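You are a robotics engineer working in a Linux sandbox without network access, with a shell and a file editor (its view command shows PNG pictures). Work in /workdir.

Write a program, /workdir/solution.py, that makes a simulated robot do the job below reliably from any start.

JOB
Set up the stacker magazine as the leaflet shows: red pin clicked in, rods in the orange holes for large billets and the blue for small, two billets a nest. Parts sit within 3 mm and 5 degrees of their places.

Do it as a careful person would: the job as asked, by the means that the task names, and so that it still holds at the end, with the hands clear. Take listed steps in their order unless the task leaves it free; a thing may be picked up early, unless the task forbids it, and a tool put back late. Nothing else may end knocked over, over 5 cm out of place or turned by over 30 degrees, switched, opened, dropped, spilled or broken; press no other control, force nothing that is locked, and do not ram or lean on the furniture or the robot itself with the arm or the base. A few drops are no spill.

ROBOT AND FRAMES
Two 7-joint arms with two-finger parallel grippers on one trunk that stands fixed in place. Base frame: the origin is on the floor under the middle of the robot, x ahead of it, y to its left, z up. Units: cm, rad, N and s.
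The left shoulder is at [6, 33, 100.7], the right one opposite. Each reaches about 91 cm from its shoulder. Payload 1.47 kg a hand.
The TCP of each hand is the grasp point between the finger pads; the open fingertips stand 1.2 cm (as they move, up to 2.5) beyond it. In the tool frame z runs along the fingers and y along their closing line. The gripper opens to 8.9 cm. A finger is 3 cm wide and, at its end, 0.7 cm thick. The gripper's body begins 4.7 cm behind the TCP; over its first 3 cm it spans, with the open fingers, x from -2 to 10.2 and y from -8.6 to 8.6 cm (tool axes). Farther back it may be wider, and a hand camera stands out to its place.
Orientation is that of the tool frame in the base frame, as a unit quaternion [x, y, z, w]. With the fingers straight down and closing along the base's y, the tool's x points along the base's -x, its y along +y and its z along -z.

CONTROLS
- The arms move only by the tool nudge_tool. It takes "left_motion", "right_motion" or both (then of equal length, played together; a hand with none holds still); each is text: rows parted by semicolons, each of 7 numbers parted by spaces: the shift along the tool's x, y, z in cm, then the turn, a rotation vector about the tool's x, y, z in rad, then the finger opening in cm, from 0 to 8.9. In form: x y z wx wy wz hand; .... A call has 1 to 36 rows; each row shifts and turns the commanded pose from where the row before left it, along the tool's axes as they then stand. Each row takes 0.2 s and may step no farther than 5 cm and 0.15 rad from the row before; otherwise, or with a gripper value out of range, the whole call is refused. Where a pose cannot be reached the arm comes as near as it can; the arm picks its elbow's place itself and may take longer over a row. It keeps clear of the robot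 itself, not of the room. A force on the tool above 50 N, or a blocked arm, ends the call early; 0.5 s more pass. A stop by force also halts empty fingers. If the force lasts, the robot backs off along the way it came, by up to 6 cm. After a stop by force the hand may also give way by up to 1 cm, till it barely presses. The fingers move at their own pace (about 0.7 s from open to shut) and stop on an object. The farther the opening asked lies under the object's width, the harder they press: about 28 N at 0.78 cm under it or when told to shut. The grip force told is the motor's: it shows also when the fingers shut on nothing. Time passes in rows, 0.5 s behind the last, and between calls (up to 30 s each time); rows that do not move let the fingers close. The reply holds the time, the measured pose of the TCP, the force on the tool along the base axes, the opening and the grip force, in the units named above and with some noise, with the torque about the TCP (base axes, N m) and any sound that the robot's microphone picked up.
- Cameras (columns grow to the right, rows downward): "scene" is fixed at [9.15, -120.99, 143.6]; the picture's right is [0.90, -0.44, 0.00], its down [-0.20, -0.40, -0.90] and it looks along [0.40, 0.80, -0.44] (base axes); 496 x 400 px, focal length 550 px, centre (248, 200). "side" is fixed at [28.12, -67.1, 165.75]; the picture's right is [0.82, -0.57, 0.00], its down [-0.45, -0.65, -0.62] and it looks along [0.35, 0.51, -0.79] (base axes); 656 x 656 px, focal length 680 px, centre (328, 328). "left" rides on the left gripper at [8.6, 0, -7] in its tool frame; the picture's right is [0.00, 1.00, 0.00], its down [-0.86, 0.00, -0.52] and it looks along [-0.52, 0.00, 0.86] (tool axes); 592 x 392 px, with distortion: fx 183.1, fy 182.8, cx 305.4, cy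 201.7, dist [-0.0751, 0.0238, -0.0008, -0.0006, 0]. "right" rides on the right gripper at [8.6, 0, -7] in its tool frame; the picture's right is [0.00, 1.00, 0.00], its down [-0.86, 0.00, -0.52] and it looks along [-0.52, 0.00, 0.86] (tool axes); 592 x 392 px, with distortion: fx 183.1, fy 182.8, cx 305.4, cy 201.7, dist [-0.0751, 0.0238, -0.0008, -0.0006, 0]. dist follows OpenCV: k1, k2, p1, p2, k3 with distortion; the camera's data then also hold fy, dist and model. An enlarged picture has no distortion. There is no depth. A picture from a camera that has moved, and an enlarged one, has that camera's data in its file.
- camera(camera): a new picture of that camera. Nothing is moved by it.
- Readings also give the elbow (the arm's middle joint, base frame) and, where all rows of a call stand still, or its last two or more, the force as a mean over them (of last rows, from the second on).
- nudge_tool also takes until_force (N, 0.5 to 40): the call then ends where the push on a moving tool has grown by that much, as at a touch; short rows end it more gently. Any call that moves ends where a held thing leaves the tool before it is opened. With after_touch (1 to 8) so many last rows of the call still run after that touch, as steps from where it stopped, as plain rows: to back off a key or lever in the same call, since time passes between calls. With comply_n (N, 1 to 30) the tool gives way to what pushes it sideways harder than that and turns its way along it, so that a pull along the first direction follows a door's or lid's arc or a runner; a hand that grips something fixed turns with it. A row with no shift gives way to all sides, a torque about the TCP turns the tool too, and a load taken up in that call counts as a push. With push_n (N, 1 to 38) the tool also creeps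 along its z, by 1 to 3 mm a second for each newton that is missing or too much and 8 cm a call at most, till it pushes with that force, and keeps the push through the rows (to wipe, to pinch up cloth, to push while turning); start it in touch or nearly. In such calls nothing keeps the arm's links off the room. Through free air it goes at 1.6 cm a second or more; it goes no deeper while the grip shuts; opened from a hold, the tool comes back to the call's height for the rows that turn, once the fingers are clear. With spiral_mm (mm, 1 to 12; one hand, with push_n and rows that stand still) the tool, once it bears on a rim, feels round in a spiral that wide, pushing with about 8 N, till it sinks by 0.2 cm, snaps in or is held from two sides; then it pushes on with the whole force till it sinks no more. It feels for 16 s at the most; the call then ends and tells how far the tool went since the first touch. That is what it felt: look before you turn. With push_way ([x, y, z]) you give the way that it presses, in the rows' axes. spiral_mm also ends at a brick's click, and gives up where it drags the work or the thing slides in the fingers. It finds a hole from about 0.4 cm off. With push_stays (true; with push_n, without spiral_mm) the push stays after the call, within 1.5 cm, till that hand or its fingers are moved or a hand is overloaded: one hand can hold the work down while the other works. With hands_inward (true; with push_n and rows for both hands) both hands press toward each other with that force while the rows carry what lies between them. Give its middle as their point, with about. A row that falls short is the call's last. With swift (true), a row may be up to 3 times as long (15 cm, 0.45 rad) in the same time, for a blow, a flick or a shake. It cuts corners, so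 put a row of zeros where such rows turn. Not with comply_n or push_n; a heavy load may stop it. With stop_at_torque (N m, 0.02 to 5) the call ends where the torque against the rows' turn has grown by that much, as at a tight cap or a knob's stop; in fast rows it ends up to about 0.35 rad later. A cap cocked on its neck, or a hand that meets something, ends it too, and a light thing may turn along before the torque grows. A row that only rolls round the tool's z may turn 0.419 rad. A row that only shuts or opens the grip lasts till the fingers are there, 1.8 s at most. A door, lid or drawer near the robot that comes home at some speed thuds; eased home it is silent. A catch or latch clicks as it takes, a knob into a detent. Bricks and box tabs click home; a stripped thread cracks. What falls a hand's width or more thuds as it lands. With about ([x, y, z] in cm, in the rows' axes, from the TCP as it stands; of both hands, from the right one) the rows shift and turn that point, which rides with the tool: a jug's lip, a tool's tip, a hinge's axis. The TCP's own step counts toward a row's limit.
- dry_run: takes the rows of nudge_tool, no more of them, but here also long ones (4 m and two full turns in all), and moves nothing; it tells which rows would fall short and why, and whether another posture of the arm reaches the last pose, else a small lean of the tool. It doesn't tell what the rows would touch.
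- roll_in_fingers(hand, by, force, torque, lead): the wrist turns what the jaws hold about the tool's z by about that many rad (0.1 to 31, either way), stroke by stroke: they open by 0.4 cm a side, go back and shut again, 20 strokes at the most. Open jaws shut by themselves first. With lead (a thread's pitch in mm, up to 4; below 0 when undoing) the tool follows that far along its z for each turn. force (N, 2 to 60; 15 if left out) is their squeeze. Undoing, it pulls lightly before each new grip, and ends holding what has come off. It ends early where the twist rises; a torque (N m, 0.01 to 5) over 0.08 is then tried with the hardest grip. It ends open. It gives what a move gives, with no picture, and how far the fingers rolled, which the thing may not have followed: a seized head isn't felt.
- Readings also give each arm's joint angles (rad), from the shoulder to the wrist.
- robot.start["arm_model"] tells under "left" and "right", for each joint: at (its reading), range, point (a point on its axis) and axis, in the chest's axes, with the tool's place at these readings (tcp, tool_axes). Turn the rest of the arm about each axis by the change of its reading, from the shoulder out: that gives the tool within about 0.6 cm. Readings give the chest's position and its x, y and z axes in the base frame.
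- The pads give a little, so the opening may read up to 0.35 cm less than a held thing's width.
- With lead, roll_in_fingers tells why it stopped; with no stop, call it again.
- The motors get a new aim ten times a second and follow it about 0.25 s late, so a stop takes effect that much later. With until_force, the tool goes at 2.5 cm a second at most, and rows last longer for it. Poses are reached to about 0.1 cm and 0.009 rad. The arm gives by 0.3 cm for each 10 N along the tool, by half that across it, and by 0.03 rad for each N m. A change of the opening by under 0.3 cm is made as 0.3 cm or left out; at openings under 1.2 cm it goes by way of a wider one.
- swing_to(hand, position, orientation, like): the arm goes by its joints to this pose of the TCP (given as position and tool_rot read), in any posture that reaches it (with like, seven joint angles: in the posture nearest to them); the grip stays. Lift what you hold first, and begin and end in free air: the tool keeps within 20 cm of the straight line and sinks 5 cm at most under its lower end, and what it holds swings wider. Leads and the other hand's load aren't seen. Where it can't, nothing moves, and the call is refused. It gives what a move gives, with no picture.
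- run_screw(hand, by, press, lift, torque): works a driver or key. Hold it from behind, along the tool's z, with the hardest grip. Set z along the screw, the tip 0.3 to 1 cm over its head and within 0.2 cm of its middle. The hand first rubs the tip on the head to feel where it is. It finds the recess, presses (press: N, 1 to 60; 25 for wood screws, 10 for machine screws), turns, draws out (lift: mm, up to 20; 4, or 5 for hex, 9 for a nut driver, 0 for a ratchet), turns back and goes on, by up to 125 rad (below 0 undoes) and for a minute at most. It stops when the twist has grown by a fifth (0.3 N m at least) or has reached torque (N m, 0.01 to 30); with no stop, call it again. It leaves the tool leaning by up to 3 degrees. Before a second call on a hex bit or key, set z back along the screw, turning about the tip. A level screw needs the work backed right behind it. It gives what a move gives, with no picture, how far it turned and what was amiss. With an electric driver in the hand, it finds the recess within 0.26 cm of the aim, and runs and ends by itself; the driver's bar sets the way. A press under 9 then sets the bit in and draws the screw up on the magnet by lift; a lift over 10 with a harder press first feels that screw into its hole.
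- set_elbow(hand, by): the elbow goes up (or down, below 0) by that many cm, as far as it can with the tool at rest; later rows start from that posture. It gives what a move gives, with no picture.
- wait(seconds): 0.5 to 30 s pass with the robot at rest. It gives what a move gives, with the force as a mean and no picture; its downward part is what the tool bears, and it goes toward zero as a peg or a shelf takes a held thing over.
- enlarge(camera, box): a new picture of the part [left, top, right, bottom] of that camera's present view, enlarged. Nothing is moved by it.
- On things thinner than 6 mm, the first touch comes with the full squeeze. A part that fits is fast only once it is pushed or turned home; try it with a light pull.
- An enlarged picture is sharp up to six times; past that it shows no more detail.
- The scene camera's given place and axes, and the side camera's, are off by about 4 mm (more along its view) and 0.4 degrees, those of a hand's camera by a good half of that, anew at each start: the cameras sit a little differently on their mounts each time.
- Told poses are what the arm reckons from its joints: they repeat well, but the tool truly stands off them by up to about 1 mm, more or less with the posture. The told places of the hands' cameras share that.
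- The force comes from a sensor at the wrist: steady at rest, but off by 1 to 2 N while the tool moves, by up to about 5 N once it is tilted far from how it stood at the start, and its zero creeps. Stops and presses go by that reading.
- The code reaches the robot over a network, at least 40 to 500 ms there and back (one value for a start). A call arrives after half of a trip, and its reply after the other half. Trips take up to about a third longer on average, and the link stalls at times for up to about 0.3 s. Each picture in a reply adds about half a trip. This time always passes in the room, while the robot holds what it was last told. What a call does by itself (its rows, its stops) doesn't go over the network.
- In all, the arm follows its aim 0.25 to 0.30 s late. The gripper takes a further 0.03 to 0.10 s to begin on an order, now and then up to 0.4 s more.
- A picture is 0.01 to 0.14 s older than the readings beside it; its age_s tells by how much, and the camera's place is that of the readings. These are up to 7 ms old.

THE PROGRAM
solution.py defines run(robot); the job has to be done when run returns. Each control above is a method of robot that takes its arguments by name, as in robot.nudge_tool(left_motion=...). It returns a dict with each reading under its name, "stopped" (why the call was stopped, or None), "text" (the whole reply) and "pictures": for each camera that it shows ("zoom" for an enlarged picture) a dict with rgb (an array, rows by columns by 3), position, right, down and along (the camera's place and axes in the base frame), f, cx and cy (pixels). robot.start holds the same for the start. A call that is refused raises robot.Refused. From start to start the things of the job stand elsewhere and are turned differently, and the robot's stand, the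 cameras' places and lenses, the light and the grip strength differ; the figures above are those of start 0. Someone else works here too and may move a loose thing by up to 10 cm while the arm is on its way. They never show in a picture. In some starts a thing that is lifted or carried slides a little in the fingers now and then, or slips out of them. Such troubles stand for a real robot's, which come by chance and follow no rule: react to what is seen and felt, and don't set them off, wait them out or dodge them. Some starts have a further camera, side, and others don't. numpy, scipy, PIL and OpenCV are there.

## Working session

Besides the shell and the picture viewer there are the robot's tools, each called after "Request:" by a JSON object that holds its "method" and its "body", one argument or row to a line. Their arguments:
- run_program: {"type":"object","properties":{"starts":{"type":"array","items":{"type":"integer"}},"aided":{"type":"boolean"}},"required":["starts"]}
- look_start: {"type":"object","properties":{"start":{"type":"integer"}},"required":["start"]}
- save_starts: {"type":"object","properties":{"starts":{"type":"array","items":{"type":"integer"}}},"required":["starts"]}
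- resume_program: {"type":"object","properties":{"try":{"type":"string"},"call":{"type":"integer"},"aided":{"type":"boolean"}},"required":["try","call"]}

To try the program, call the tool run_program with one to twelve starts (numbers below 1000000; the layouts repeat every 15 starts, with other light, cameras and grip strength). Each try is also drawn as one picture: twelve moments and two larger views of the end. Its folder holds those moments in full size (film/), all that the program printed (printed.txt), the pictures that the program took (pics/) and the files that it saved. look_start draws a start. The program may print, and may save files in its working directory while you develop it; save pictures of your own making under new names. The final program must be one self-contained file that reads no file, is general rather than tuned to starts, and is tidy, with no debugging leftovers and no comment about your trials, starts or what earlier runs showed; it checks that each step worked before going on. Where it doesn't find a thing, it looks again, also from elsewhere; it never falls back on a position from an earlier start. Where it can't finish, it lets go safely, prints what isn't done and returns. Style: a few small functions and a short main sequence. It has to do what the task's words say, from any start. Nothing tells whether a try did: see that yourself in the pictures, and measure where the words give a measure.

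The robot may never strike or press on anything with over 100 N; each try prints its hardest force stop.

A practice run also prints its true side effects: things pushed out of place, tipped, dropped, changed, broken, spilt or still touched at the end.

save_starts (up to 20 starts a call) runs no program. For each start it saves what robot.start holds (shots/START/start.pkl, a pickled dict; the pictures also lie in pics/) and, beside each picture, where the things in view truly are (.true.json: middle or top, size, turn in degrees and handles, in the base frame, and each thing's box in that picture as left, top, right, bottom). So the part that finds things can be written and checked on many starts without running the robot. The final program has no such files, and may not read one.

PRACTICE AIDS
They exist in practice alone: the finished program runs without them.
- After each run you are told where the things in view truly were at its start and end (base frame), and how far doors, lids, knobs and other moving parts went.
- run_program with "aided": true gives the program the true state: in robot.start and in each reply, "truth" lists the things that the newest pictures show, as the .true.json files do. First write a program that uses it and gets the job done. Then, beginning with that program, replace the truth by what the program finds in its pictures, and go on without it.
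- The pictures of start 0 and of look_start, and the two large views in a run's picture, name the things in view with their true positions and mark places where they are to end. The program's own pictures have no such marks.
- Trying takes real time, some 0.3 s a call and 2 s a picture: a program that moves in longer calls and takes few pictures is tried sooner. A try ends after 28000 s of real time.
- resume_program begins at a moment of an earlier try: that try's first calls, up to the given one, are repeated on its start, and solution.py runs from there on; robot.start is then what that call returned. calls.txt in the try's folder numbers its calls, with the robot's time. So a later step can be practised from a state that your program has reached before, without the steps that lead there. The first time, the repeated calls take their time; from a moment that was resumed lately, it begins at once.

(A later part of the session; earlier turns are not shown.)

View /workdir/tmp/ends.png

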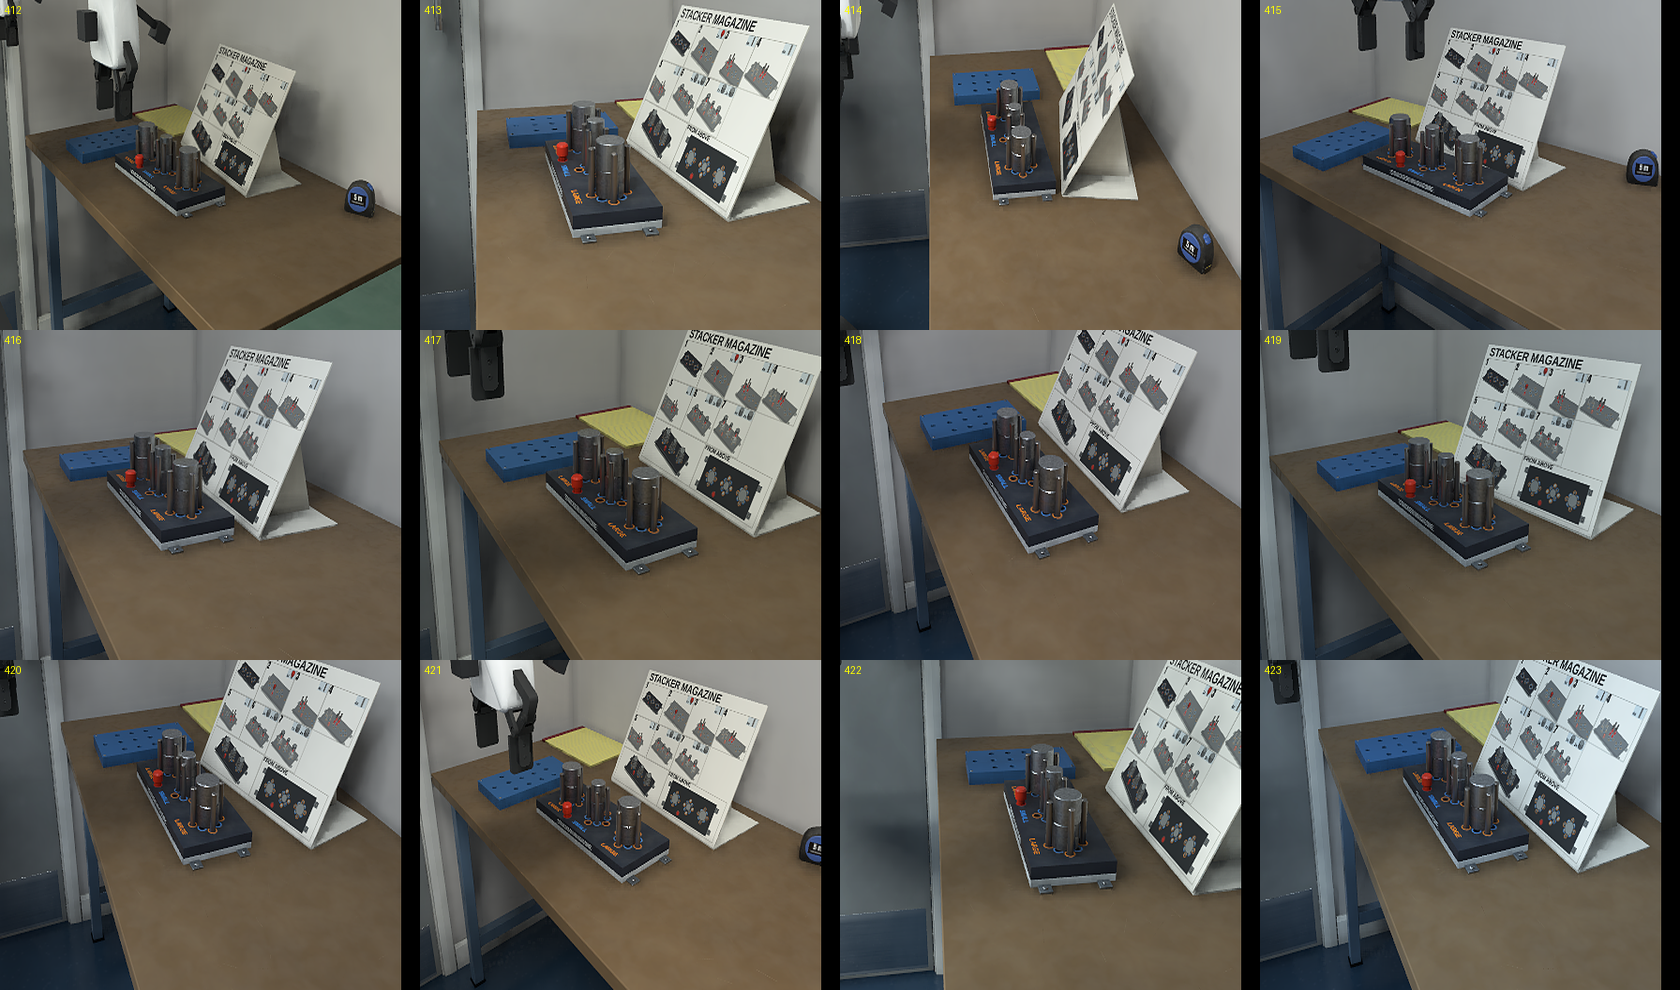

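```bash
cd /workdir && ls runs/039_start412 runs/039_start412/film; ls runs/039_start412/pics | grep png | tr '\n' ' '; echo; sed -n 120,420p runs/039_start412/calls.txt | awk '{printf "%s:%s:%s ", $1,$2,substr($4,1,3)}'; echo; cat src/d_arm.py
```

```text
runs/039_start412:
calls.txt
film
film.png
pics
printed.txt
solution.py

runs/039_start412/film:
00_0s.png
01_37s.png
02_59s.png
03_113s.png
04_160s.png
05_229s.png
06_287s.png
07_429s.png
08_639s.png
09_832s.png
10_923s.png
11_1047s.png
000_left.png 000_right.png 000_scene.png 000_side.png 005_zoom.png 010_zoom.png 014_zoom.png 018_zoom.png 021_zoom.png 028_zoom.png 031_zoom.png 035_zoom.png 039_zoom.png 041_zoom.png 048_zoom.png 050_zoom.png 055_zoom.png 062_zoom.png 069_zoom.png 072_zoom.png 075_zoom.png 089_zoom.png 092_zoom.png 103_zoom.png 127_zoom.png 129_zoom.png 136_zoom.png 143_zoom.png 146_zoom.png 148_zoom.png 155_zoom.png 162_zoom.png 165_zoom.png 167_zoom.png 174_zoom.png 181_zoom.png 184_zoom.png 186_zoom.png 193_zoom.png 199_zoom.png 204_zoom.png 206_zoom.png 212_zoom.png 219_zoom.png 222_zoom.png 224_zoom.png 231_zoom.png 237_zoom.png 241_zoom.png 243_zoom.png 249_zoom.png 256_zoom.png 259_zoom.png 261_zoom.png 269_zoom.png 271_zoom.png 276_zoom.png 278_zoom.png 280_zoom.png 282_zoom.png 286_zoom.png 288_zoom.png 290_zoom.png 292_zoom.png 296_zoom.png 298_zoom.png 309_zoom.png 311_zoom.png 317_zoom.png 319_zoom.png 321_zoom.png 323_zoom.png 326_zoom.png 328_zoom.png 330_zoom.png 333_zoom.png 337_zoom.png 339_zoom.png 350_zoom.png 352_zoom.png 357_zoom.png 360_zoom.png 362_zoom.png 364_zoom.png 367_zoom.png 369_zoom.png 371_zoom.png 373_zoom.png 377_zoom.png 379_zoom.png 409_zoom.png 416_zoom.png 425_zoom.png 427_zoom.png 434_zoom.png 441_zoom.png 445_zoom.png 447_zoom.png 454_zoom.png 460_zoom.png 463_zoom.png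 466_zoom.png 474_zoom.png 480_zoom.png 484_zoom.png 486_zoom.png 493_zoom.png 500_zoom.png 503_zoom.png 505_zoom.png 512_zoom.png 517_zoom.png 521_zoom.png 523_zoom.png 530_zoom.png 535_zoom.png 538_zoom.png 540_zoom.png 546_zoom.png 551_zoom.png 555_zoom.png 562_zoom.png 568_zoom.png 570_zoom.png 572_zoom.png 578_zoom.png 583_zoom.png 589_zoom.png 591_zoom.png 601_zoom.png 603_zoom.png 607_zoom.png 609_zoom.png 614_zoom.png 616_zoom.png 623_zoom.png 628_zoom.png 633_zoom.png 635_zoom.png 641_zoom.png 646_zoom.png 652_zoom.png 660_zoom.png 666_zoom.png 672_zoom.png 681_zoom.png 689_zoom.png 
120:199.2:nud 121:199.3:enl 122:201.7:nud 123:201.8:enl 124:204.3:nud 125:205.3:nud 126:206.9:nud 127:208.3:swi 128:209.1:nud 129:209.2:enl 130:210.5:nud 131:214.4:nud 132:216.5:nud 133:217.9:nud 134:219.1:nud 135:219.2:enl 136:221.4:swi 137:222.4:nud 138:222.5:enl 139:224.9:nud 140:225.0:enl 141:227.4:nud 142:228.8:nud 143:230.5:nud 144:231.7:swi 145:232.5:nud 146:232.6:enl 147:233.8:nud 148:237.9:nud 149:239.9:nud 150:241.3:nud 151:242.6:nud 152:242.6:enl 153:245.7:swi 154:247.4:nud 155:247.5:enl 156:250.0:nud 157:250.0:enl 158:252.5:nud 159:253.5:nud 160:255.1:nud 161:256.9:swi 162:257.7:nud 163:257.8:enl 164:259.0:nud 165:263.1:nud 166:265.1:nud 167:266.5:nud 168:267.7:nud 169:267.8:enl 170:269.8:nud 171:271.0:swi 172:272.2:nud 173:272.2:enl 174:274.7:nud 175:274.8:enl 176:277.2:nud 177:278.4:nud 178:280.0:nud 179:281.3:swi 180:282.1:nud 181:282.2:enl 182:283.4:nud 183:287.4:nud 184:289.5:nud 185:290.9:nud 186:292.1:nud 187:292.2:enl 188:294.4:swi 189:295.6:nud 190:295.6:enl 191:298.2:nud 192:298.3:enl 193:300.8:nud 194:301.9:nud 195:303.5:nud 196:305.5:swi 197:306.3:nud 198:306.4:enl 199:307.6:nud 200:311.7:nud 201:313.7:nud 202:315.5:nud 203:316.7:nud 204:316.8:enl 205:318.8:swi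 206:320.2:nud 207:320.3:enl 208:322.8:nud 209:322.9:enl 210:325.3:nud 211:326.5:nud 212:328.1:nud 213:329.5:swi 214:330.3:nud 215:330.4:enl 216:331.6:nud 217:335.7:nud 218:337.7:nud 219:339.1:nud 220:340.3:nud 221:340.4:enl 222:343.4:swi 223:344.4:nud 224:344.5:enl 225:347.0:nud 226:347.1:enl 227:349.6:nud 228:350.8:nud 229:352.4:nud 230:354.1:swi 231:355.3:swi 232:356.7:nud 233:356.8:enl 234:358.4:swi 235:358.5:enl 236:359.9:swi 237:361.1:swi 238:362.7:swi 239:364.1:swi 240:364.1:enl 241:365.7:swi 242:365.8:enl 243:369.9:swi 244:370.0:enl 245:372.3:swi 246:372.4:enl 247:375.0:swi 248:376.7:swi 249:376.8:enl 250:379.1:swi 251:379.1:enl 252:386.6:swi 253:386.6:enl 254:387.9:swi 255:388.0:enl 256:390.6:swi 257:392.7:swi 258:394.1:swi 259:394.2:enl 260:396.2:swi 261:396.3:enl 262:429.0:swi 263:431.3:swi 264:434.9:nud 265:437.3:nud 266:438.3:nud 267:439.5:nud 268:440.9:nud 269:442.7:swi 270:444.1:nud 271:444.2:enl 272:445.9:swi 273:446.0:enl 274:447.3:swi 275:448.6:swi 276:450.8:swi 277:452.3:swi 278:452.4:enl 279:454.7:swi 280:454.8:enl 281:459.9:swi 282:460.0:enl 283:461.5:swi 284:461.6:enl 285:463.4:swi 286:465.2:swi 287:465.3:enl 288:467.6:swi 289:467.6:enl 290:475.2:swi 291:475.3:enl 292:477.4:swi 293:477.4:enl 294:479.3:swi 295:480.6:swi 296:482.8:swi 297:482.9:enl 298:484.9:swi 299:485.0:enl 300:517.5:swi 301:520.7:swi 302:524.5:nud 303:526.9:nud 304:528.8:nud 305:529.9:nud 306:531.5:nud 307:533.5:swi 308:535.0:nud 309:535.0:enl 310:537.5:swi 311:537.5:enl 312:539.6:swi 313:540.9:swi 314:543.1:swi 315:544.4:swi 316:544.5:enl 317:546.9:swi 318:546.9:enl 319:551.2:swi 320:551.4:enl 321:553.6:swi 322:553.7:enl 323:555.5:swi 324:557.4:swi 325:557.5:enl 326:559.8:swi 327:559.9:enl 328:566.0:swi 329:566.0:enl 330:568.0:swi 331:568.1:enl 332:570.0:swi 333:571.5:swi 334:572.9:swi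 335:573.0:enl 336:574.2:swi 337:574.2:enl 338:606.1:swi 339:609.3:swi 340:613.1:nud 341:615.5:nud 342:617.5:nud 343:619.3:nud 344:622.9:swi 345:625.1:swi 346:626.1:nud 347:634.0:nud 348:635.0:nud 349:636.6:nud 350:639.0:nud 351:640.8:swi 352:642.7:swi 353:644.9:swi 354:646.8:swi 355:651.6:nud 356:654.0:nud 357:655.7:nud 358:656.7:nud 359:658.4:nud 360:660.5:nud 361:662.6:swi 362:664.0:swi 363:666.0:swi 364:666.8:nud 365:666.9:enl 366:668.0:nud 367:672.3:nud 368:674.4:nud 369:675.8:nud 370:677.2:nud 371:677.3:enl 372:678.9:nud 373:680.5:swi 374:682.0:swi 375:683.5:swi 376:685.0:swi 377:686.5:swi 378:688.0:swi 379:689.0:nud 380:689.1:enl 381:691.6:nud 382:691.6:enl 383:694.1:nud 384:695.1:nud 385:696.7:nud 386:698.1:swi 387:699.6:swi 388:700.4:nud 389:700.5:enl 390:701.7:nud 391:705.7:nud 392:707.8:nud 393:709.2:nud 394:710.4:nud 395:710.7:enl 396:713.3:swi 397:714.6:swi 398:716.4:nud 399:716.5:enl 400:718.9:nud 401:719.0:enl 402:721.5:nud 403:722.5:nud 404:724.1:nud 405:726.1:swi 406:728.2:swi 407:729.8:nud 408:729.9:enl 409:731.1:nud 410:735.1:nud 411:737.2:nud 412:739.0:nud 413:740.2:nud 414:740.3:enl 415:742.1:swi 416:743.1:nud 417:743.2:enl 418:744.5:swi 419:746.8:nud 420:746.9:enl 

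# ---------------------------------------------------------------- the arms

WIDE, NARROW = [130, 85, 480, 317], [155, 100, 455, 300]  # boxes of a hand's picture that are enlarged
WIDEST, WRIST = 8.9, 24.66  # the widest opening; how far the wrist lies behind the TCP
USUAL, LEVEL = 30 * DEG, 55 * DEG  # tilts: where the camera looks straight down; beyond which the hand counts as level
FINGER = ((0, 0, 5), (0.7, 0, 0.9), (1.45, 1.3, 1.8), (1.7, 3.3, 1.7))  # faces: thickness, start from the tip, length


def frame(yaw, tilt):
    """Tool axes of a hand that points down, leant by tilt towards yaw, the side that its camera is on."""
    ahead, c, s = heading(yaw), np.cos(tilt)[..., None], np.sin(tilt)[..., None]
    return np.stack([c * ahead + s * UP, np.cross(ahead, UP), s * ahead - c * UP], -1)


def wrapped(angle):
    return (angle + math.pi) % (2 * math.pi) - math.pi


def fingertip(opening):
    """How far the fingertips stand beyond the TCP."""
    return np.interp(opening, [0, 2.4, 3.6, 5.2, 7, 8.9], [2.5, 2.53, 2.48, 2.26, 1.85, 1.22])


def patch(corner, along, across):
    """Points that cover a parallelogram."""
    counts = [math.ceil(np.linalg.norm(side) / 0.9) + 1 for side in (along, across)]
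    return np.array([np.add(corner, np.multiply(along, a) + np.multiply(across, b))
                     for a in np.linspace(0, 1, counts[0]) for b in np.linspace(0, 1, counts[1])])


@cache
def hand_points(opening):
    """Points on the hand in the tool frame: those of the fingers, and those of the rest."""
    y, z, elbow = opening / 2, fingertip(opening), 5.3 + 0.37 * opening
    finger = np.concatenate([patch((-1.5, y + thickness, z - back), (3, 0, 0), (0, 0, -length))
                             for thickness, back, length in FINGER])
    link = patch((-0.6, y + 1.7, z - 4.5), (1.2, 0, 0), (0, elbow - y - 1.7, 0.8 - z))
    rest = [patch((x0, -half, z0), (x1 - x0, 0, z1 - z0), (0, 2 * half, 0)) for x0, z0, x1, z1, half in (
        (2.4, -4.4, -2.4, -4.4, 5), (-2.4, -4.4, -3.7, -14.5, 5), (-5.6, -8.2, -5.6, -12.3, 1.7),
        (-4.7, -14.5, -4.7, -29, 3.5), (2.4, -4.7, 10.2, -4.7, 1.7), (10.2, -4.7, 10.8, -9, 1.7))]
    return np.concatenate([finger, finger * (1, -1, 1)]), np.concatenate([link, link * (1, -1, 1), *rest])


class Arm:
    """One arm: its last readings, its kinematics, its moves and its camera."""

    def __init__(self, robot, side):
        self.robot, self.side, self.sign = robot, side, 1 if side == "left" else -1
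        self.model = {name: np.array(values) for name, values in robot.start["arm_model"][side].items()}
        self.chest = np.array(robot.start["chest position"]), np.transpose(robot.start["chest axes"])
        self.shoulder = self.links(self.model["at"])[0][1]
        self.mount, self.opening, self.heard = np.zeros(6), WIDEST, ""
        self.keep_from(self.shoulder[1] + 15)
        self.read(robot.start)

    def keep_from(self, wall):
        """Sets the y of the wall on the left, and a resting place that is clear of it and of the other arm."""
        self.wall = wall if self.side == "left" else math.inf
        self.home = np.array([34, min(self.shoulder[1], self.wall - 23), self.shoulder[2] + 7])

    def read(self, reply):
        self.stopped, self.heard = reply.get("stopped"), self.heard + (reply.get("heard") or "")
        self.tcp, self.force, self.joints = (np.array(reply[f"{self.side}_{name}"], float)
                                             for name in ("position", "contact_force", "joint angles"))
        self.width = reply[self.side + "_width"]
        self.axes = Rotation.from_quat(reply[self.side + "_tool_rot"]).as_matrix()
        self.reply = reply  #DEV

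    @property
    def gripping(self):
        return self.width > self.opening + 0.3

    def azimuth(self, place):
        return math.atan2(place[1] - self.shoulder[1], place[0] - self.shoulder[0])

    def spare_reach(self, tcp, axes):
        """How much farther the arm could stretch in that pose; 0 where the wrist is too near the wall's door handle."""
        wrist = tcp - WRIST * axes[:, 2]
        along, across, aside = (wrist - self.shoulder) @ axes[:, ::-1]
        clear = wrist[1] < self.wall - np.interp(wrist[0], (64, 68), (20, 14))
        return (64.9 - math.hypot(along, math.hypot(across, aside) - 7.63)) * clear

    def links(self, joints):
        """At some joint angles: a point on each joint followed by the TCP, and the tool's axes."""
        (shift, turn), points = self.chest, []
        rotations = Rotation.from_rotvec(self.model["axis"] * (joints - self.model["at"])[:, None]).as_matrix()
        for point, rotation in zip(self.model["point"], rotations):
            points.append(turn @ point + shift)
            turn = turn @ rotation
            shift = points[-1] - turn @ point
        return points + [turn @ self.model["tcp"] + shift], turn @ self.model["tool_axes"].T

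    def posture(self, tcp, axes, guess):
        """Joint angles for a pose: the arm twisted about as guessed, and its bulging forearm clear of the wall."""
        def misfit(joints):
            points, seen = self.links(joints)
            elbow = points[3][1] - self.wall + np.interp(points[3][0], (8, 20), (16, 21))
            twist = (joints - guess)[[2, 4]] * (0.15, 0.1)
            return [*(points[7] - tcp), *(30 * (seen - axes).ravel()), *twist, 0.08 * max(elbow, 0)]

        limits = self.model["range"].T * 0.97
        return least_squares(misfit, np.clip(guess, *limits), bounds=limits).x

    def play(self, steps, **options):
        """Plays steps of the tool; tells whether they ran to their end."""
        rows = "; ".join(" ".join(f"{v:.5f}" for v in (*step, self.opening)) for step in steps)
        self.read(self.robot.nudge_tool(**{self.side + "_motion": rows}, **options))
        note_move(self, options)  #DEV
        return not self.stopped

    def stay(self, rows=1, **options):
        return self.play([np.zeros(6)] * rows, **options)

    def grip(self, opening):
        self.opening = float(np.clip(opening, 0, WIDEST))
        self.stay()

    def spread(self, opening=WIDEST):
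        if abs(self.opening - opening) > 0.2:
            self.grip(opening)

    def move(self, tcp, axes=None, stride=3.5, **options):
        """Goes a short way straight to a pose; tells whether it got there."""
        turn = np.zeros(3) if axes is None else Rotation.from_matrix(self.axes.T @ axes).as_rotvec()
        count = math.ceil(max(np.linalg.norm(tcp - self.tcp) / stride, np.linalg.norm(turn) / 0.12, 1))
        step = self.axes.T @ (tcp - self.tcp) / count
        steps = [(*Rotation.from_rotvec(-turn * n / count).apply(step), *turn / count) for n in range(count)]
        return self.play(steps + [np.zeros(6)], **options) and np.linalg.norm(tcp - self.tcp) < 0.8

    def rise(self, height):
        return self.tcp[2] > height - 0.5 or self.move(at_height(self.tcp, height))

    def swing(self, tcp, axes, joints, halvings=3):
        """Goes by the joints to a posture, in stages where the hand would sag or stray from the straight line."""
        middle, chord = (self.joints + joints) / 2, (self.tcp + tcp) / 2
        points, between = self.links(middle)
        if halvings and (apart(points[7], chord) > 3 or points[7][2] < min(self.tcp[2], tcp[2]) - 0.8):
            self.swing(chord, between, self.posture(chord, between, middle), halvings - 1)
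            return self.swing(tcp, axes, joints, halvings - 1)
        try:
            self.read(self.robot.swing_to(hand=self.side, position=tcp.tolist(), like=joints.tolist(),
                                          orientation=Rotation.from_matrix(axes).as_quat().tolist()))
            note_move(self, dict(swing=round(float(np.abs(joints - self.joints).max()), 2)))  #DEV
        except self.robot.Refused:
            note('REFUSED', tcp, joints, self.joints)  #DEV
            self.move(tcp, axes)
        if self.stopped or math.dist(tcp, self.tcp) > 3:
            raise Trouble(f"the {self.side} hand was stopped on its way")

    def travel(self, tcp, yaw, tilt):
        """Goes to a pose that is high enough for nothing to be in the way; it rises first."""
        axes = frame(yaw, tilt)
        if np.linalg.norm(tcp - self.tcp) + 20 * np.linalg.norm(axes - self.axes) > 3:
            self.rise(min(tcp[2], self.home[2] - 13))
            azimuth = self.azimuth(tcp - WRIST * axes[:, 2])
            guess = [-self.sign * azimuth, 0.3, 0, 1.8, 0, 1.3 - 1.6 * tilt, self.sign * wrapped(yaw - azimuth)]
            self.swing(tcp, axes, self.posture(tcp, axes, guess))

    def park(self):
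        self.travel(self.home, 0.0, 0.0)

    def shot(self, box=NARROW):
        return note_shot(self, s := self.robot.enlarge(camera=self.side, box=box)["pictures"]["zoom"]) or s  #DEV
        return self.robot.enlarge(camera=self.side, box=box)["pictures"]["zoom"]

    def look(self):
        return View(self.shot(), self.mount)


def busy_first(arms):
    """The arms, beginning with the one that is away from its resting place."""
    return sorted(arms, key=lambda arm: -apart(arm.tcp, arm.home))


def make_way(arms, arm):
    """Parks the other arm."""
    for other in arms:
        if other is not arm:
            other.park()
```

```bash
cd /workdir && python dev/sheet.py tmp/s412.png 4 0.55 runs/039_start412/pics/{261,269,271,276,278,280,282,286,288,309,311,317,350,352,357,360}_zoom.png && python -c "
from PIL import Image; print(Image.open('/workdir/tmp/s412.png').size)"; cat src/g_act.py
```

```text
(1304, 864)
# ---------------------------------------------------------------- handling the parts

# Where a rod that has missed its hole is tried next.
PECKS = np.vstack([np.zeros(3), 0.42 * heading(np.arange(6) * 60 * DEG), 0.8 * heading(np.arange(10) * 36 * DEG)])


def seen_near(view, bench, part, reach=1.5):
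    """The part as a close view shows it near where it should be, or None."""
    if part.kind is PIN:
        overlap, pin = (fit_pin(view, bench, [part]) if part.axis[2] > 0.7 else
                        loose_pin(view, bench, part.top - 1.3 * part.axis))
        note('   pin', part.top, overlap, pin.top, pin.bearing / DEG)  #DEV
        return pin if overlap > 0.6 else None
    top = find_circle(view, part.top, part.kind.radius, reach)
    return None if top is None else replace(part, top=top)


def hover(arms, bench, move):
    """Brings the open hand above the part of a move."""
    make_way(arms, move.arm)
    move.arm.travel(at_height(move.grip_tcp, carry_height(bench)), move.taking.yaw, move.taking.tilt)
    move.arm.spread(max(move.arm.opening, min(move.hold.opening + 2, WIDEST)))


def straighten(arm, bench, rod):
    """Pinches a rod that leans in the rack upright, as which it then stays; gives the rod as it now stands."""
    top = min((on(bench.rack, hole, ROD.length - RACK_DEPTH) for hole in RACK_HOLES + [SPARE_HOLE]),
              key=lambda top: apart(top, rod.top))
    if not 0.65 < math.dist(top, rod.top) < 1.6:
        return rod
    across = math.atan2(*(rod.top - top)[1::-1]) + 90 * DEG - arm.azimuth(top)
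    yaw = arm.azimuth(top) + np.clip(wrapped(2 * across) / 2, -0.7, 0.7)
    tcp = top - frame(yaw, USUAL) @ (0, 0, fingertip(1.2) - 0.5)
    note('STRAIGHTEN', rod.top, top)  #DEV
    arm.travel(at_height(tcp, carry_height(bench)), yaw, USUAL)
    arm.opening = 4.2
    if arm.move(tcp, frame(yaw, USUAL), until_force=4):
        arm.grip(1.4)
        arm.grip(4.2)
    arm.rise(carry_height(bench))
    return seen_near(arm.look(), bench, replace(rod, top=top)) or rod


def examine(arm, bench, part):
    """Notes exactly where the part under the hand is. A fallen rod or billet is known from many views already."""
    if part.lying and part.kind is not PIN:
        return part
    seen = seen_near(arm.look(), bench, part, 0.6 if part.kind is ROD and bench.on_plate(part) else 1.5)
    if seen is None:
        bench.failed.append(part.middle)
        raise Trouble(f"a {part.kind.name} is not where it was")
    seen = straighten(arm, bench, seen) if part.kind is ROD else seen
    bench.forget(part)
    bench.loose.append(seen)
    return seen


def holding(arm, hold):
    """Whether the fingers stand as far apart as the part is wide."""
    return abs(arm.width - hold.width) < 0.55


def touch_down(arm, hold):
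    """Feels for what a thin part lies on, and stands so that the closing fingertips just clear it."""
    start, growth = arm.tcp, (fingertip(hold.width) - fingertip(hold.opening)) * math.cos(hold.tilt)
    arm.move(start - (growth + 0.7) * UP, stride=0.12, until_force=3)
    note('   touch_down', arm.stopped, arm.tcp - start, growth)  #DEV
    arm.move(arm.tcp + (growth + 0.05) * UP if arm.stopped else start - 0.15 * UP)


def take(bench, move):
    """Grips a part and lifts it; gives the hold as it came about."""
    arm, hold, part, pose, tcp = move.arm, move.hold, move.part, move.taking, move.grip_tcp
    arm.travel(at_height(tcp, carry_height(bench)), pose.yaw, pose.tilt)
    arm.opening = hold.opening
    arm.move(at_height(tcp, min(tcp[2] + 4, arm.tcp[2])), pose.axes, until_force=8)
    if not part.lying or part.kind is PIN:
        seen = seen_near(arm.look(), bench, part, 0.8)
        if seen is None or apart(seen.top, part.top) > 0.7:
            raise Trouble(f"a {part.kind.name} has been moved")
    if arm.move(tcp, pose.axes, until_force=6):
        if hold.width < 1.5 and part.axis[2] == 0:
            touch_down(arm, hold)
        arm.grip(hold.width - 0.9)
    if not (arm.gripping and holding(arm, hold)):
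        bench.failed.append(tcp)
        raise Trouble(f"the fingers missed a {part.kind.name}")
    hold = replace(hold, point=hold.point + arm.axes.T @ (tcp - arm.tcp) * (1, 0, 1))
    bench.forget(part)
    if not (arm.rise(carry_height(bench, part.kind)) and holding(arm, hold)):
        raise Trouble(f"a {part.kind.name} was lost in lifting")
    return hold


def aim(arm, bench, hold, place):
    """From one picture of the held part and the plate below it: the TCP that brings the part to its place."""
    arm.stay()
    view, held = arm.look(), Part(place.kind, arm.tcp + arm.axes @ hold.top, place.axis)
    seen = place.kind is not ROD and seen_near(view, bench, held) or held
    drift = plate_drift(view, bench.plate, place.top) * bench.on_plate(place)
    note('   aim: held off (tool)', arm.axes.T @ (seen.top - held.top), 'drift', drift)  #DEV
    return arm.tcp + place.top + drift - seen.top


def ease_down(arm, unloaded, force, lowest):
    """Pushes down in short steps up to a force, a height or a snap. It gives way sideways, or the part would jam."""
    aim_at = arm.tcp
    for _ in range(40):
        load = arm.force - unloaded
        if load[2] > force or arm.tcp[2] < lowest or "snap" in arm.heard:
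            break
        step = np.append(np.clip(0.03 * load[:2], -0.1, 0.1), -0.14)
        aim_at = aim_at + step
        arm.play([(*(arm.axes.T @ step), 0, 0, 0), np.zeros(6), np.zeros(6)])
    if aim_at[2] < arm.tcp[2] - 0.3:
        arm.play([(*(arm.axes.T @ (0.85 * (arm.tcp - aim_at))), 0, 0, 0)])


def insert(arm, kind, axes, tcp):
    """Feels the held pin or rod into the hole below it; tells whether it is in. A long rod would tip in a spiral."""
    rim = tcp[2] + 1.2
    for offset in PECKS if kind is ROD else PECKS[:1]:
        arm.move(tcp + offset + 2.7 * UP, axes, until_force=8)
        unloaded = arm.force
        arm.move(tcp + offset - 0.4 * UP, axes, until_force=8)
        note('   put: short by', arm.tcp - tcp)  #DEV
        if kind is PIN and arm.tcp[2] > rim:
            arm.stay(push_n=10, spiral_mm=5, push_way=list(-arm.axes[2]))
            note('   spiral: short by', arm.tcp - tcp)  #DEV
        if arm.tcp[2] < rim if kind is PIN else arm.tcp[2] > tcp[2] + 0.3:
            ease_down(arm, unloaded, 23 if kind is PIN else 9, tcp[2] - 0.6)
            note('   eased: short by', arm.tcp - tcp)  #DEV
        if arm.tcp[2] < rim or not arm.gripping:
            break
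        arm.move(at_height(arm.tcp, tcp[2] + 2.7))
    return arm.tcp[2] < rim


def put(bench, move, hold):
    """Carries the held part to its place, feels it in and lets go."""
    arm, place, pose = move.arm, move.place, move.putting
    tcp = pose.tcp(hold, place)
    arm.travel(at_height(tcp, carry_height(bench, place.kind)), pose.yaw, pose.tilt)
    if not place.lying:
        tcp = aim(arm, bench, hold, place) + pose.rise * UP
    arm.move(at_height(tcp, arm.tcp[2]), pose.axes)
    if not holding(arm, hold):
        raise Trouble(f"a {place.kind.name} was lost on the way")
    if place.kind in (PIN, ROD) and not place.lying:
        arrived = insert(arm, place.kind, pose.axes, tcp)
    else:
        arm.move(tcp, pose.axes, until_force=6)
        note('   put: short by', arm.tcp - tcp)  #DEV
        arrived = arm.tcp[2] < tcp[2] + (1.5 if place.lying else 0.8)
    if not (arrived and holding(arm, hold)):
        raise Trouble(f"a {place.kind.name} did not get to its place")
    arm.grip(hold.loose)
    arm.rise(carry_height(bench))


def let_go(bench, move):
    """Frees the hand after a failed step. What it still holds is lowered to where it was taken from."""
    arm, tcp = move.arm, move.grip_tcp
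    if arm.gripping:
        if apart(arm.tcp, tcp) > 1:
            with suppress(Trouble):
                arm.travel(at_height(tcp, carry_height(bench, move.part.kind)), move.taking.yaw, move.taking.tilt)
        arm.move(at_height(arm.tcp, min(arm.tcp[2], tcp[2])), until_force=6)
        arm.grip(arm.width + 0.9)
    arm.rise(carry_height(bench))


def press_home(arm, bench, place):
    """Presses on the pin's head with the shut fingertips until it snaps in; tells whether it did."""
    for turn in (0, 30, -30):
        if "snap" in arm.heard:
            return True
        tilt, yaw = 20 * DEG, arm.azimuth(place.top) + turn * DEG
        tcp = place.top - frame(yaw, tilt) @ (-1.5, 0, fingertip(0))
        arm.travel(at_height(tcp, carry_height(bench)), yaw, tilt)
        arm.spread(0.0)
        arm.move(tcp + 2.5 * UP, frame(yaw, tilt))
        unloaded = arm.force
        arm.move(tcp, until_force=4)
        ease_down(arm, unloaded, 35, tcp[2] - 0.5)
        note('   press', arm.tcp - tcp)  #DEV
        arm.rise(carry_height(bench))
    return "snap" in arm.heard


def carry_out(arms, bench, move, goal):
    """Makes a move, planned anew from a close look at its part, and checks that the part sits as it should."""
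    arm = move.arm
    try:
        hover(arms, bench, move)
        part = examine(arm, bench, move.part)
        if part is not move.part:
            move = plan([arm], bench, [part], goal) or move
        note_plan(move, goal)  #DEV
        arm.heard = ""
        put(bench, move, take(bench, move))
    except Trouble:
        let_go(bench, move)
        raise
    if move.place is goal and bench.on_plate(goal):
        if not (press_home(arm, bench, goal) if goal.kind is PIN else seen_near(arm.look(), bench, goal, 0.6)):
            raise Trouble(f"a {goal.kind.name} does not sit in its place")
    bench.loose.append(move.place)


def dig_out(arms, bench, part, rods, goal):
    """Takes some rods back to the rack, and then the fallen part among them out to a resting place."""
    note('DIG', part.middle, [rod.top for rod in rods])  #DEV
    for rod in rods:
        moves = list(takings(arms, bench, [rod]))
        holes = sorted(resting_places(bench, ROD), key=lambda place: (place.lying, -apart(place.top, part.top)))
        if move := next(filter(None, (best_move(bench, moves, hole) for hole in holes)), None):
            carry_out(arms, bench, move, move.place)
    move = detour(arms, bench, list(takings(arms, bench, [part])), goal)
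    if move is None:
        raise Trouble(f"a fallen {part.kind.name} is out of reach")
    carry_out(arms, bench, move, move.place)


def roll(arms, bench, move):
    """Rolls a lying billet under the shut fingers, which follow its surface so that nothing has to slide."""
    arm, pose, lap = move.arm, move.taking, fingertip(0) - move.hold.point[2]
    note('ROLL', arm.side, move.part.middle, pose.yaw / DEG, pose.tilt / DEG, move.grip_tcp)  #DEV
    hover(arms, bench, move)
    arm.spread(0.0)
    arm.move(move.grip_tcp, pose.axes, until_force=3)
    arm.move(arm.tcp - (lap + 0.5) * (heading(pose.yaw) + pose.axes[:, 2]), stride=0.3, until_force=10)
    arm.rise(carry_height(bench))


def advance(arms, bench, goal):
    """Makes the next move towards a goal. A fallen part goes first, before it is hemmed in by others."""
    parts = [part for part in bench.loose if part.kind is goal.kind]
    if not parts:
        raise Trouble(f"no {goal.kind.name} was found")
    stored = [part for part in parts if not (part.lying or bench.on_plate(part))]
    for part in (part for part in parts if part not in stored):
        if move := plan(arms, bench, [part], goal):
            return carry_out(arms, bench, move, goal)
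        if (bench.on_plate(part) or not stored) and (rods := rods_in_the_way(arms, bench, part, goal)):
            return dig_out(arms, bench, part, rods, goal)
    if move := plan(arms, bench, stored, goal):
        return carry_out(arms, bench, move, goal)
    for part in (part for part in parts if part.lying and part.kind in HOLES):
        if move := rolling(arms, bench, part):
            roll(arms, bench, move)
            raise Trouble(f"a fallen {part.kind.name} had to be rolled away from x = {part.middle[0]:.0f}")
    bench.leeway += 0.15
    raise Trouble(f"no {goal.kind.name} is in reach")


def fill(arms, bench, goals, last):
    """Fills the places in their order, up to the last. Where a step fails, it surveys the bench and tries anew."""
    troubles = Counter()
    for _ in range(5 * len(goals)):
        bench.note_placed(goals)
        empty = [goal for goal in goals if goal not in bench.placed]
        if not empty or goals.index(empty[0]) > goals.index(last):
            return
        try:
            advance(arms, bench, empty[0])
            bench.leeway = 0.0
        except Trouble as trouble:
            note('TROUBLE', trouble)  #DEV
            print(f"Looking again: {trouble}")
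            troubles[empty[0], str(trouble)] += 1
            if max(troubles.values()) > 4:
                break
            survey(arms, bench)
    counts = Counter(goal.kind.name for goal in empty)
    raise Trouble("still to go in: " + ", ".join(f"{count} x {name}" for name, count in counts.items()))


def sight_nest(arms, bench, goals, billet):
    """Plans how to pinch a top billet in its nest, and views the bare nest from there: that move and the drift."""
    full = copy(bench)
    full.loose, full.placed = [], [goal for goal in goals if goal is not billet]
    moves = []
    for arm, hold in product(arms, holds(full, billet)):
        pose = best_pose(arm, full, hold, billet, orientations(full, hold, billet), hold.loose, 1.25)
        moves.append(Move(pose.cost, arm, hold, billet, pose))
    move = min(moves, key=lambda move: move.cost)
    if move.cost == math.inf:
        raise Trouble(f"a nest for {billet.kind.name}s is out of reach")
    hover(arms, bench, move)
    move.arm.stay()
    return move, plate_drift(move.arm.look(), bench.plate, billet.top)


def pinch_rods(arms, bench, arm, billet, drift):
    """Pinches two opposite rods against a billet that is too deep in its nest to be gripped, which centres it."""
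    hole, pinches = HOLES[billet.kind][0], []
    span = 2 * (np.linalg.norm(hole) + ROD.radius)
    yaws = bench.plate[3] + math.atan2(hole[1], hole[0]) + np.arange(4) * 90 * DEG
    for hold in (hold_of(billet, 0, tilt * DEG, -0.5, span + 0.5, 0) for tilt in STANDING_TILTS):
        pose = best_pose(arm, bench, hold, billet, product(yaws, [hold.tilt]), WIDEST, 1.5)
        pinches.append(Move(pose.cost, arm, hold, billet, pose))
    pinch = min(pinches, key=lambda pinch: pinch.cost)
    note('PINCH', arm.side, pinch.cost, pinch.taking.yaw / DEG, pinch.taking.tilt / DEG, pinch.grip_tcp, drift)  #DEV
    if pinch.cost == math.inf:
        raise Trouble(f"a {billet.kind.name} cannot be centred in its nest")
    hover(arms, bench, pinch)
    arm.move(at_height(pinch.grip_tcp + drift, arm.tcp[2]), pinch.taking.axes)
    if arm.move(pinch.grip_tcp + drift, pinch.taking.axes, until_force=4):
        arm.grip(span - 0.9)
        arm.grip(WIDEST)


def shift_back(move, drift, offset):
    """Grips a top billet that is off its place, and shifts it there."""
    arm = move.arm
    arm.opening = move.hold.loose
    if arm.move(move.grip_tcp + drift + offset, move.taking.axes, until_force=6):
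        arm.grip(move.hold.width - 0.4)
        arm.move(arm.tcp - offset, until_force=10)
        arm.grip(move.hold.loose)


def centre(arms, bench, billet, move, drift):
    """Sees to it that a billet, which the rods leave some play, sits in the middle of its nest."""
    arm, on_top = move.arm, billet is move.part
    for allowed in (0.12, 0.12, 0.15, 0.2, 0.27) if on_top else (0.18, 0.27, 0.3):
        hover(arms, bench, move)
        arm.stay()
        seen = seen_near(arm.look(), bench, billet, 0.8)
        if seen is None:
            break
        offset = seen.top - billet.top - drift
        note('CENTRE', billet.kind.name, 'top' if on_top else 'lower', offset, 'drift', drift, truth_off(billet))  #DEV
        if np.linalg.norm(offset) < allowed:
            return
        if on_top:
            shift_back(move, drift, offset)
        else:
            pinch_rods(arms, bench, arm, billet, drift)
        arm.rise(carry_height(bench))
    raise Trouble(f"a {billet.kind.name} does not sit in the middle of its nest")


def places_to_fill(bench, kinds):
    """The places of all parts, in the leaflet's order."""
    plate, nests = bench.plate, list(zip(NESTS, kinds))
    yield Part(PIN, on(plate, RED_HOLE, PIN.length - PIN_SHAFT), UP)
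    for nest, kind in nests:
        for hole in HOLES[kind]:
            yield Part(ROD, on(plate, nest + hole, ROD.length - HOLE_DEPTH), UP)
    for layer in (1, 2):
        for nest, kind in nests:
            yield Part(kind, on(plate, nest, layer * kind.length), UP)


@contextmanager
def reported(robot):
    """Prints what isn't done if the steps inside fail, and goes on behind them."""
    try:
        yield
    except (Trouble, robot.Refused) as trouble:
        print("Not done:", trouble)
        note('NOT DONE', trouble)  #DEV


def run(robot):
    robot = Recorder(robot)  #DEV
    arms = [Arm(robot, "left"), Arm(robot, "right")]
    with reported(robot):
        bench = find_bench(arms)
        views = survey(arms, bench)
        _pickle.dump(dict(plate=bench.plate, rack=bench.rack, leaflet=bench.leaflet), open('bench.pkl', 'wb'))  #DEV
        goals = list(places_to_fill(bench, [label_kind(views, bench, nest) for nest in NESTS]))
        lower, upper = goals[-2 * len(NESTS):-len(NESTS)], goals[-len(NESTS):]
        sights = [sight_nest(arms, bench, goals, billet) for billet in upper]
        for layer in (lower, upper):
            fill(arms, bench, goals, layer[-1])
            for billet, sight in zip(layer, sights):
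                with reported(robot):
                    centre(arms, bench, billet, *sight)
    for arm in busy_first(arms):
        with reported(robot):
            arm.park()
```

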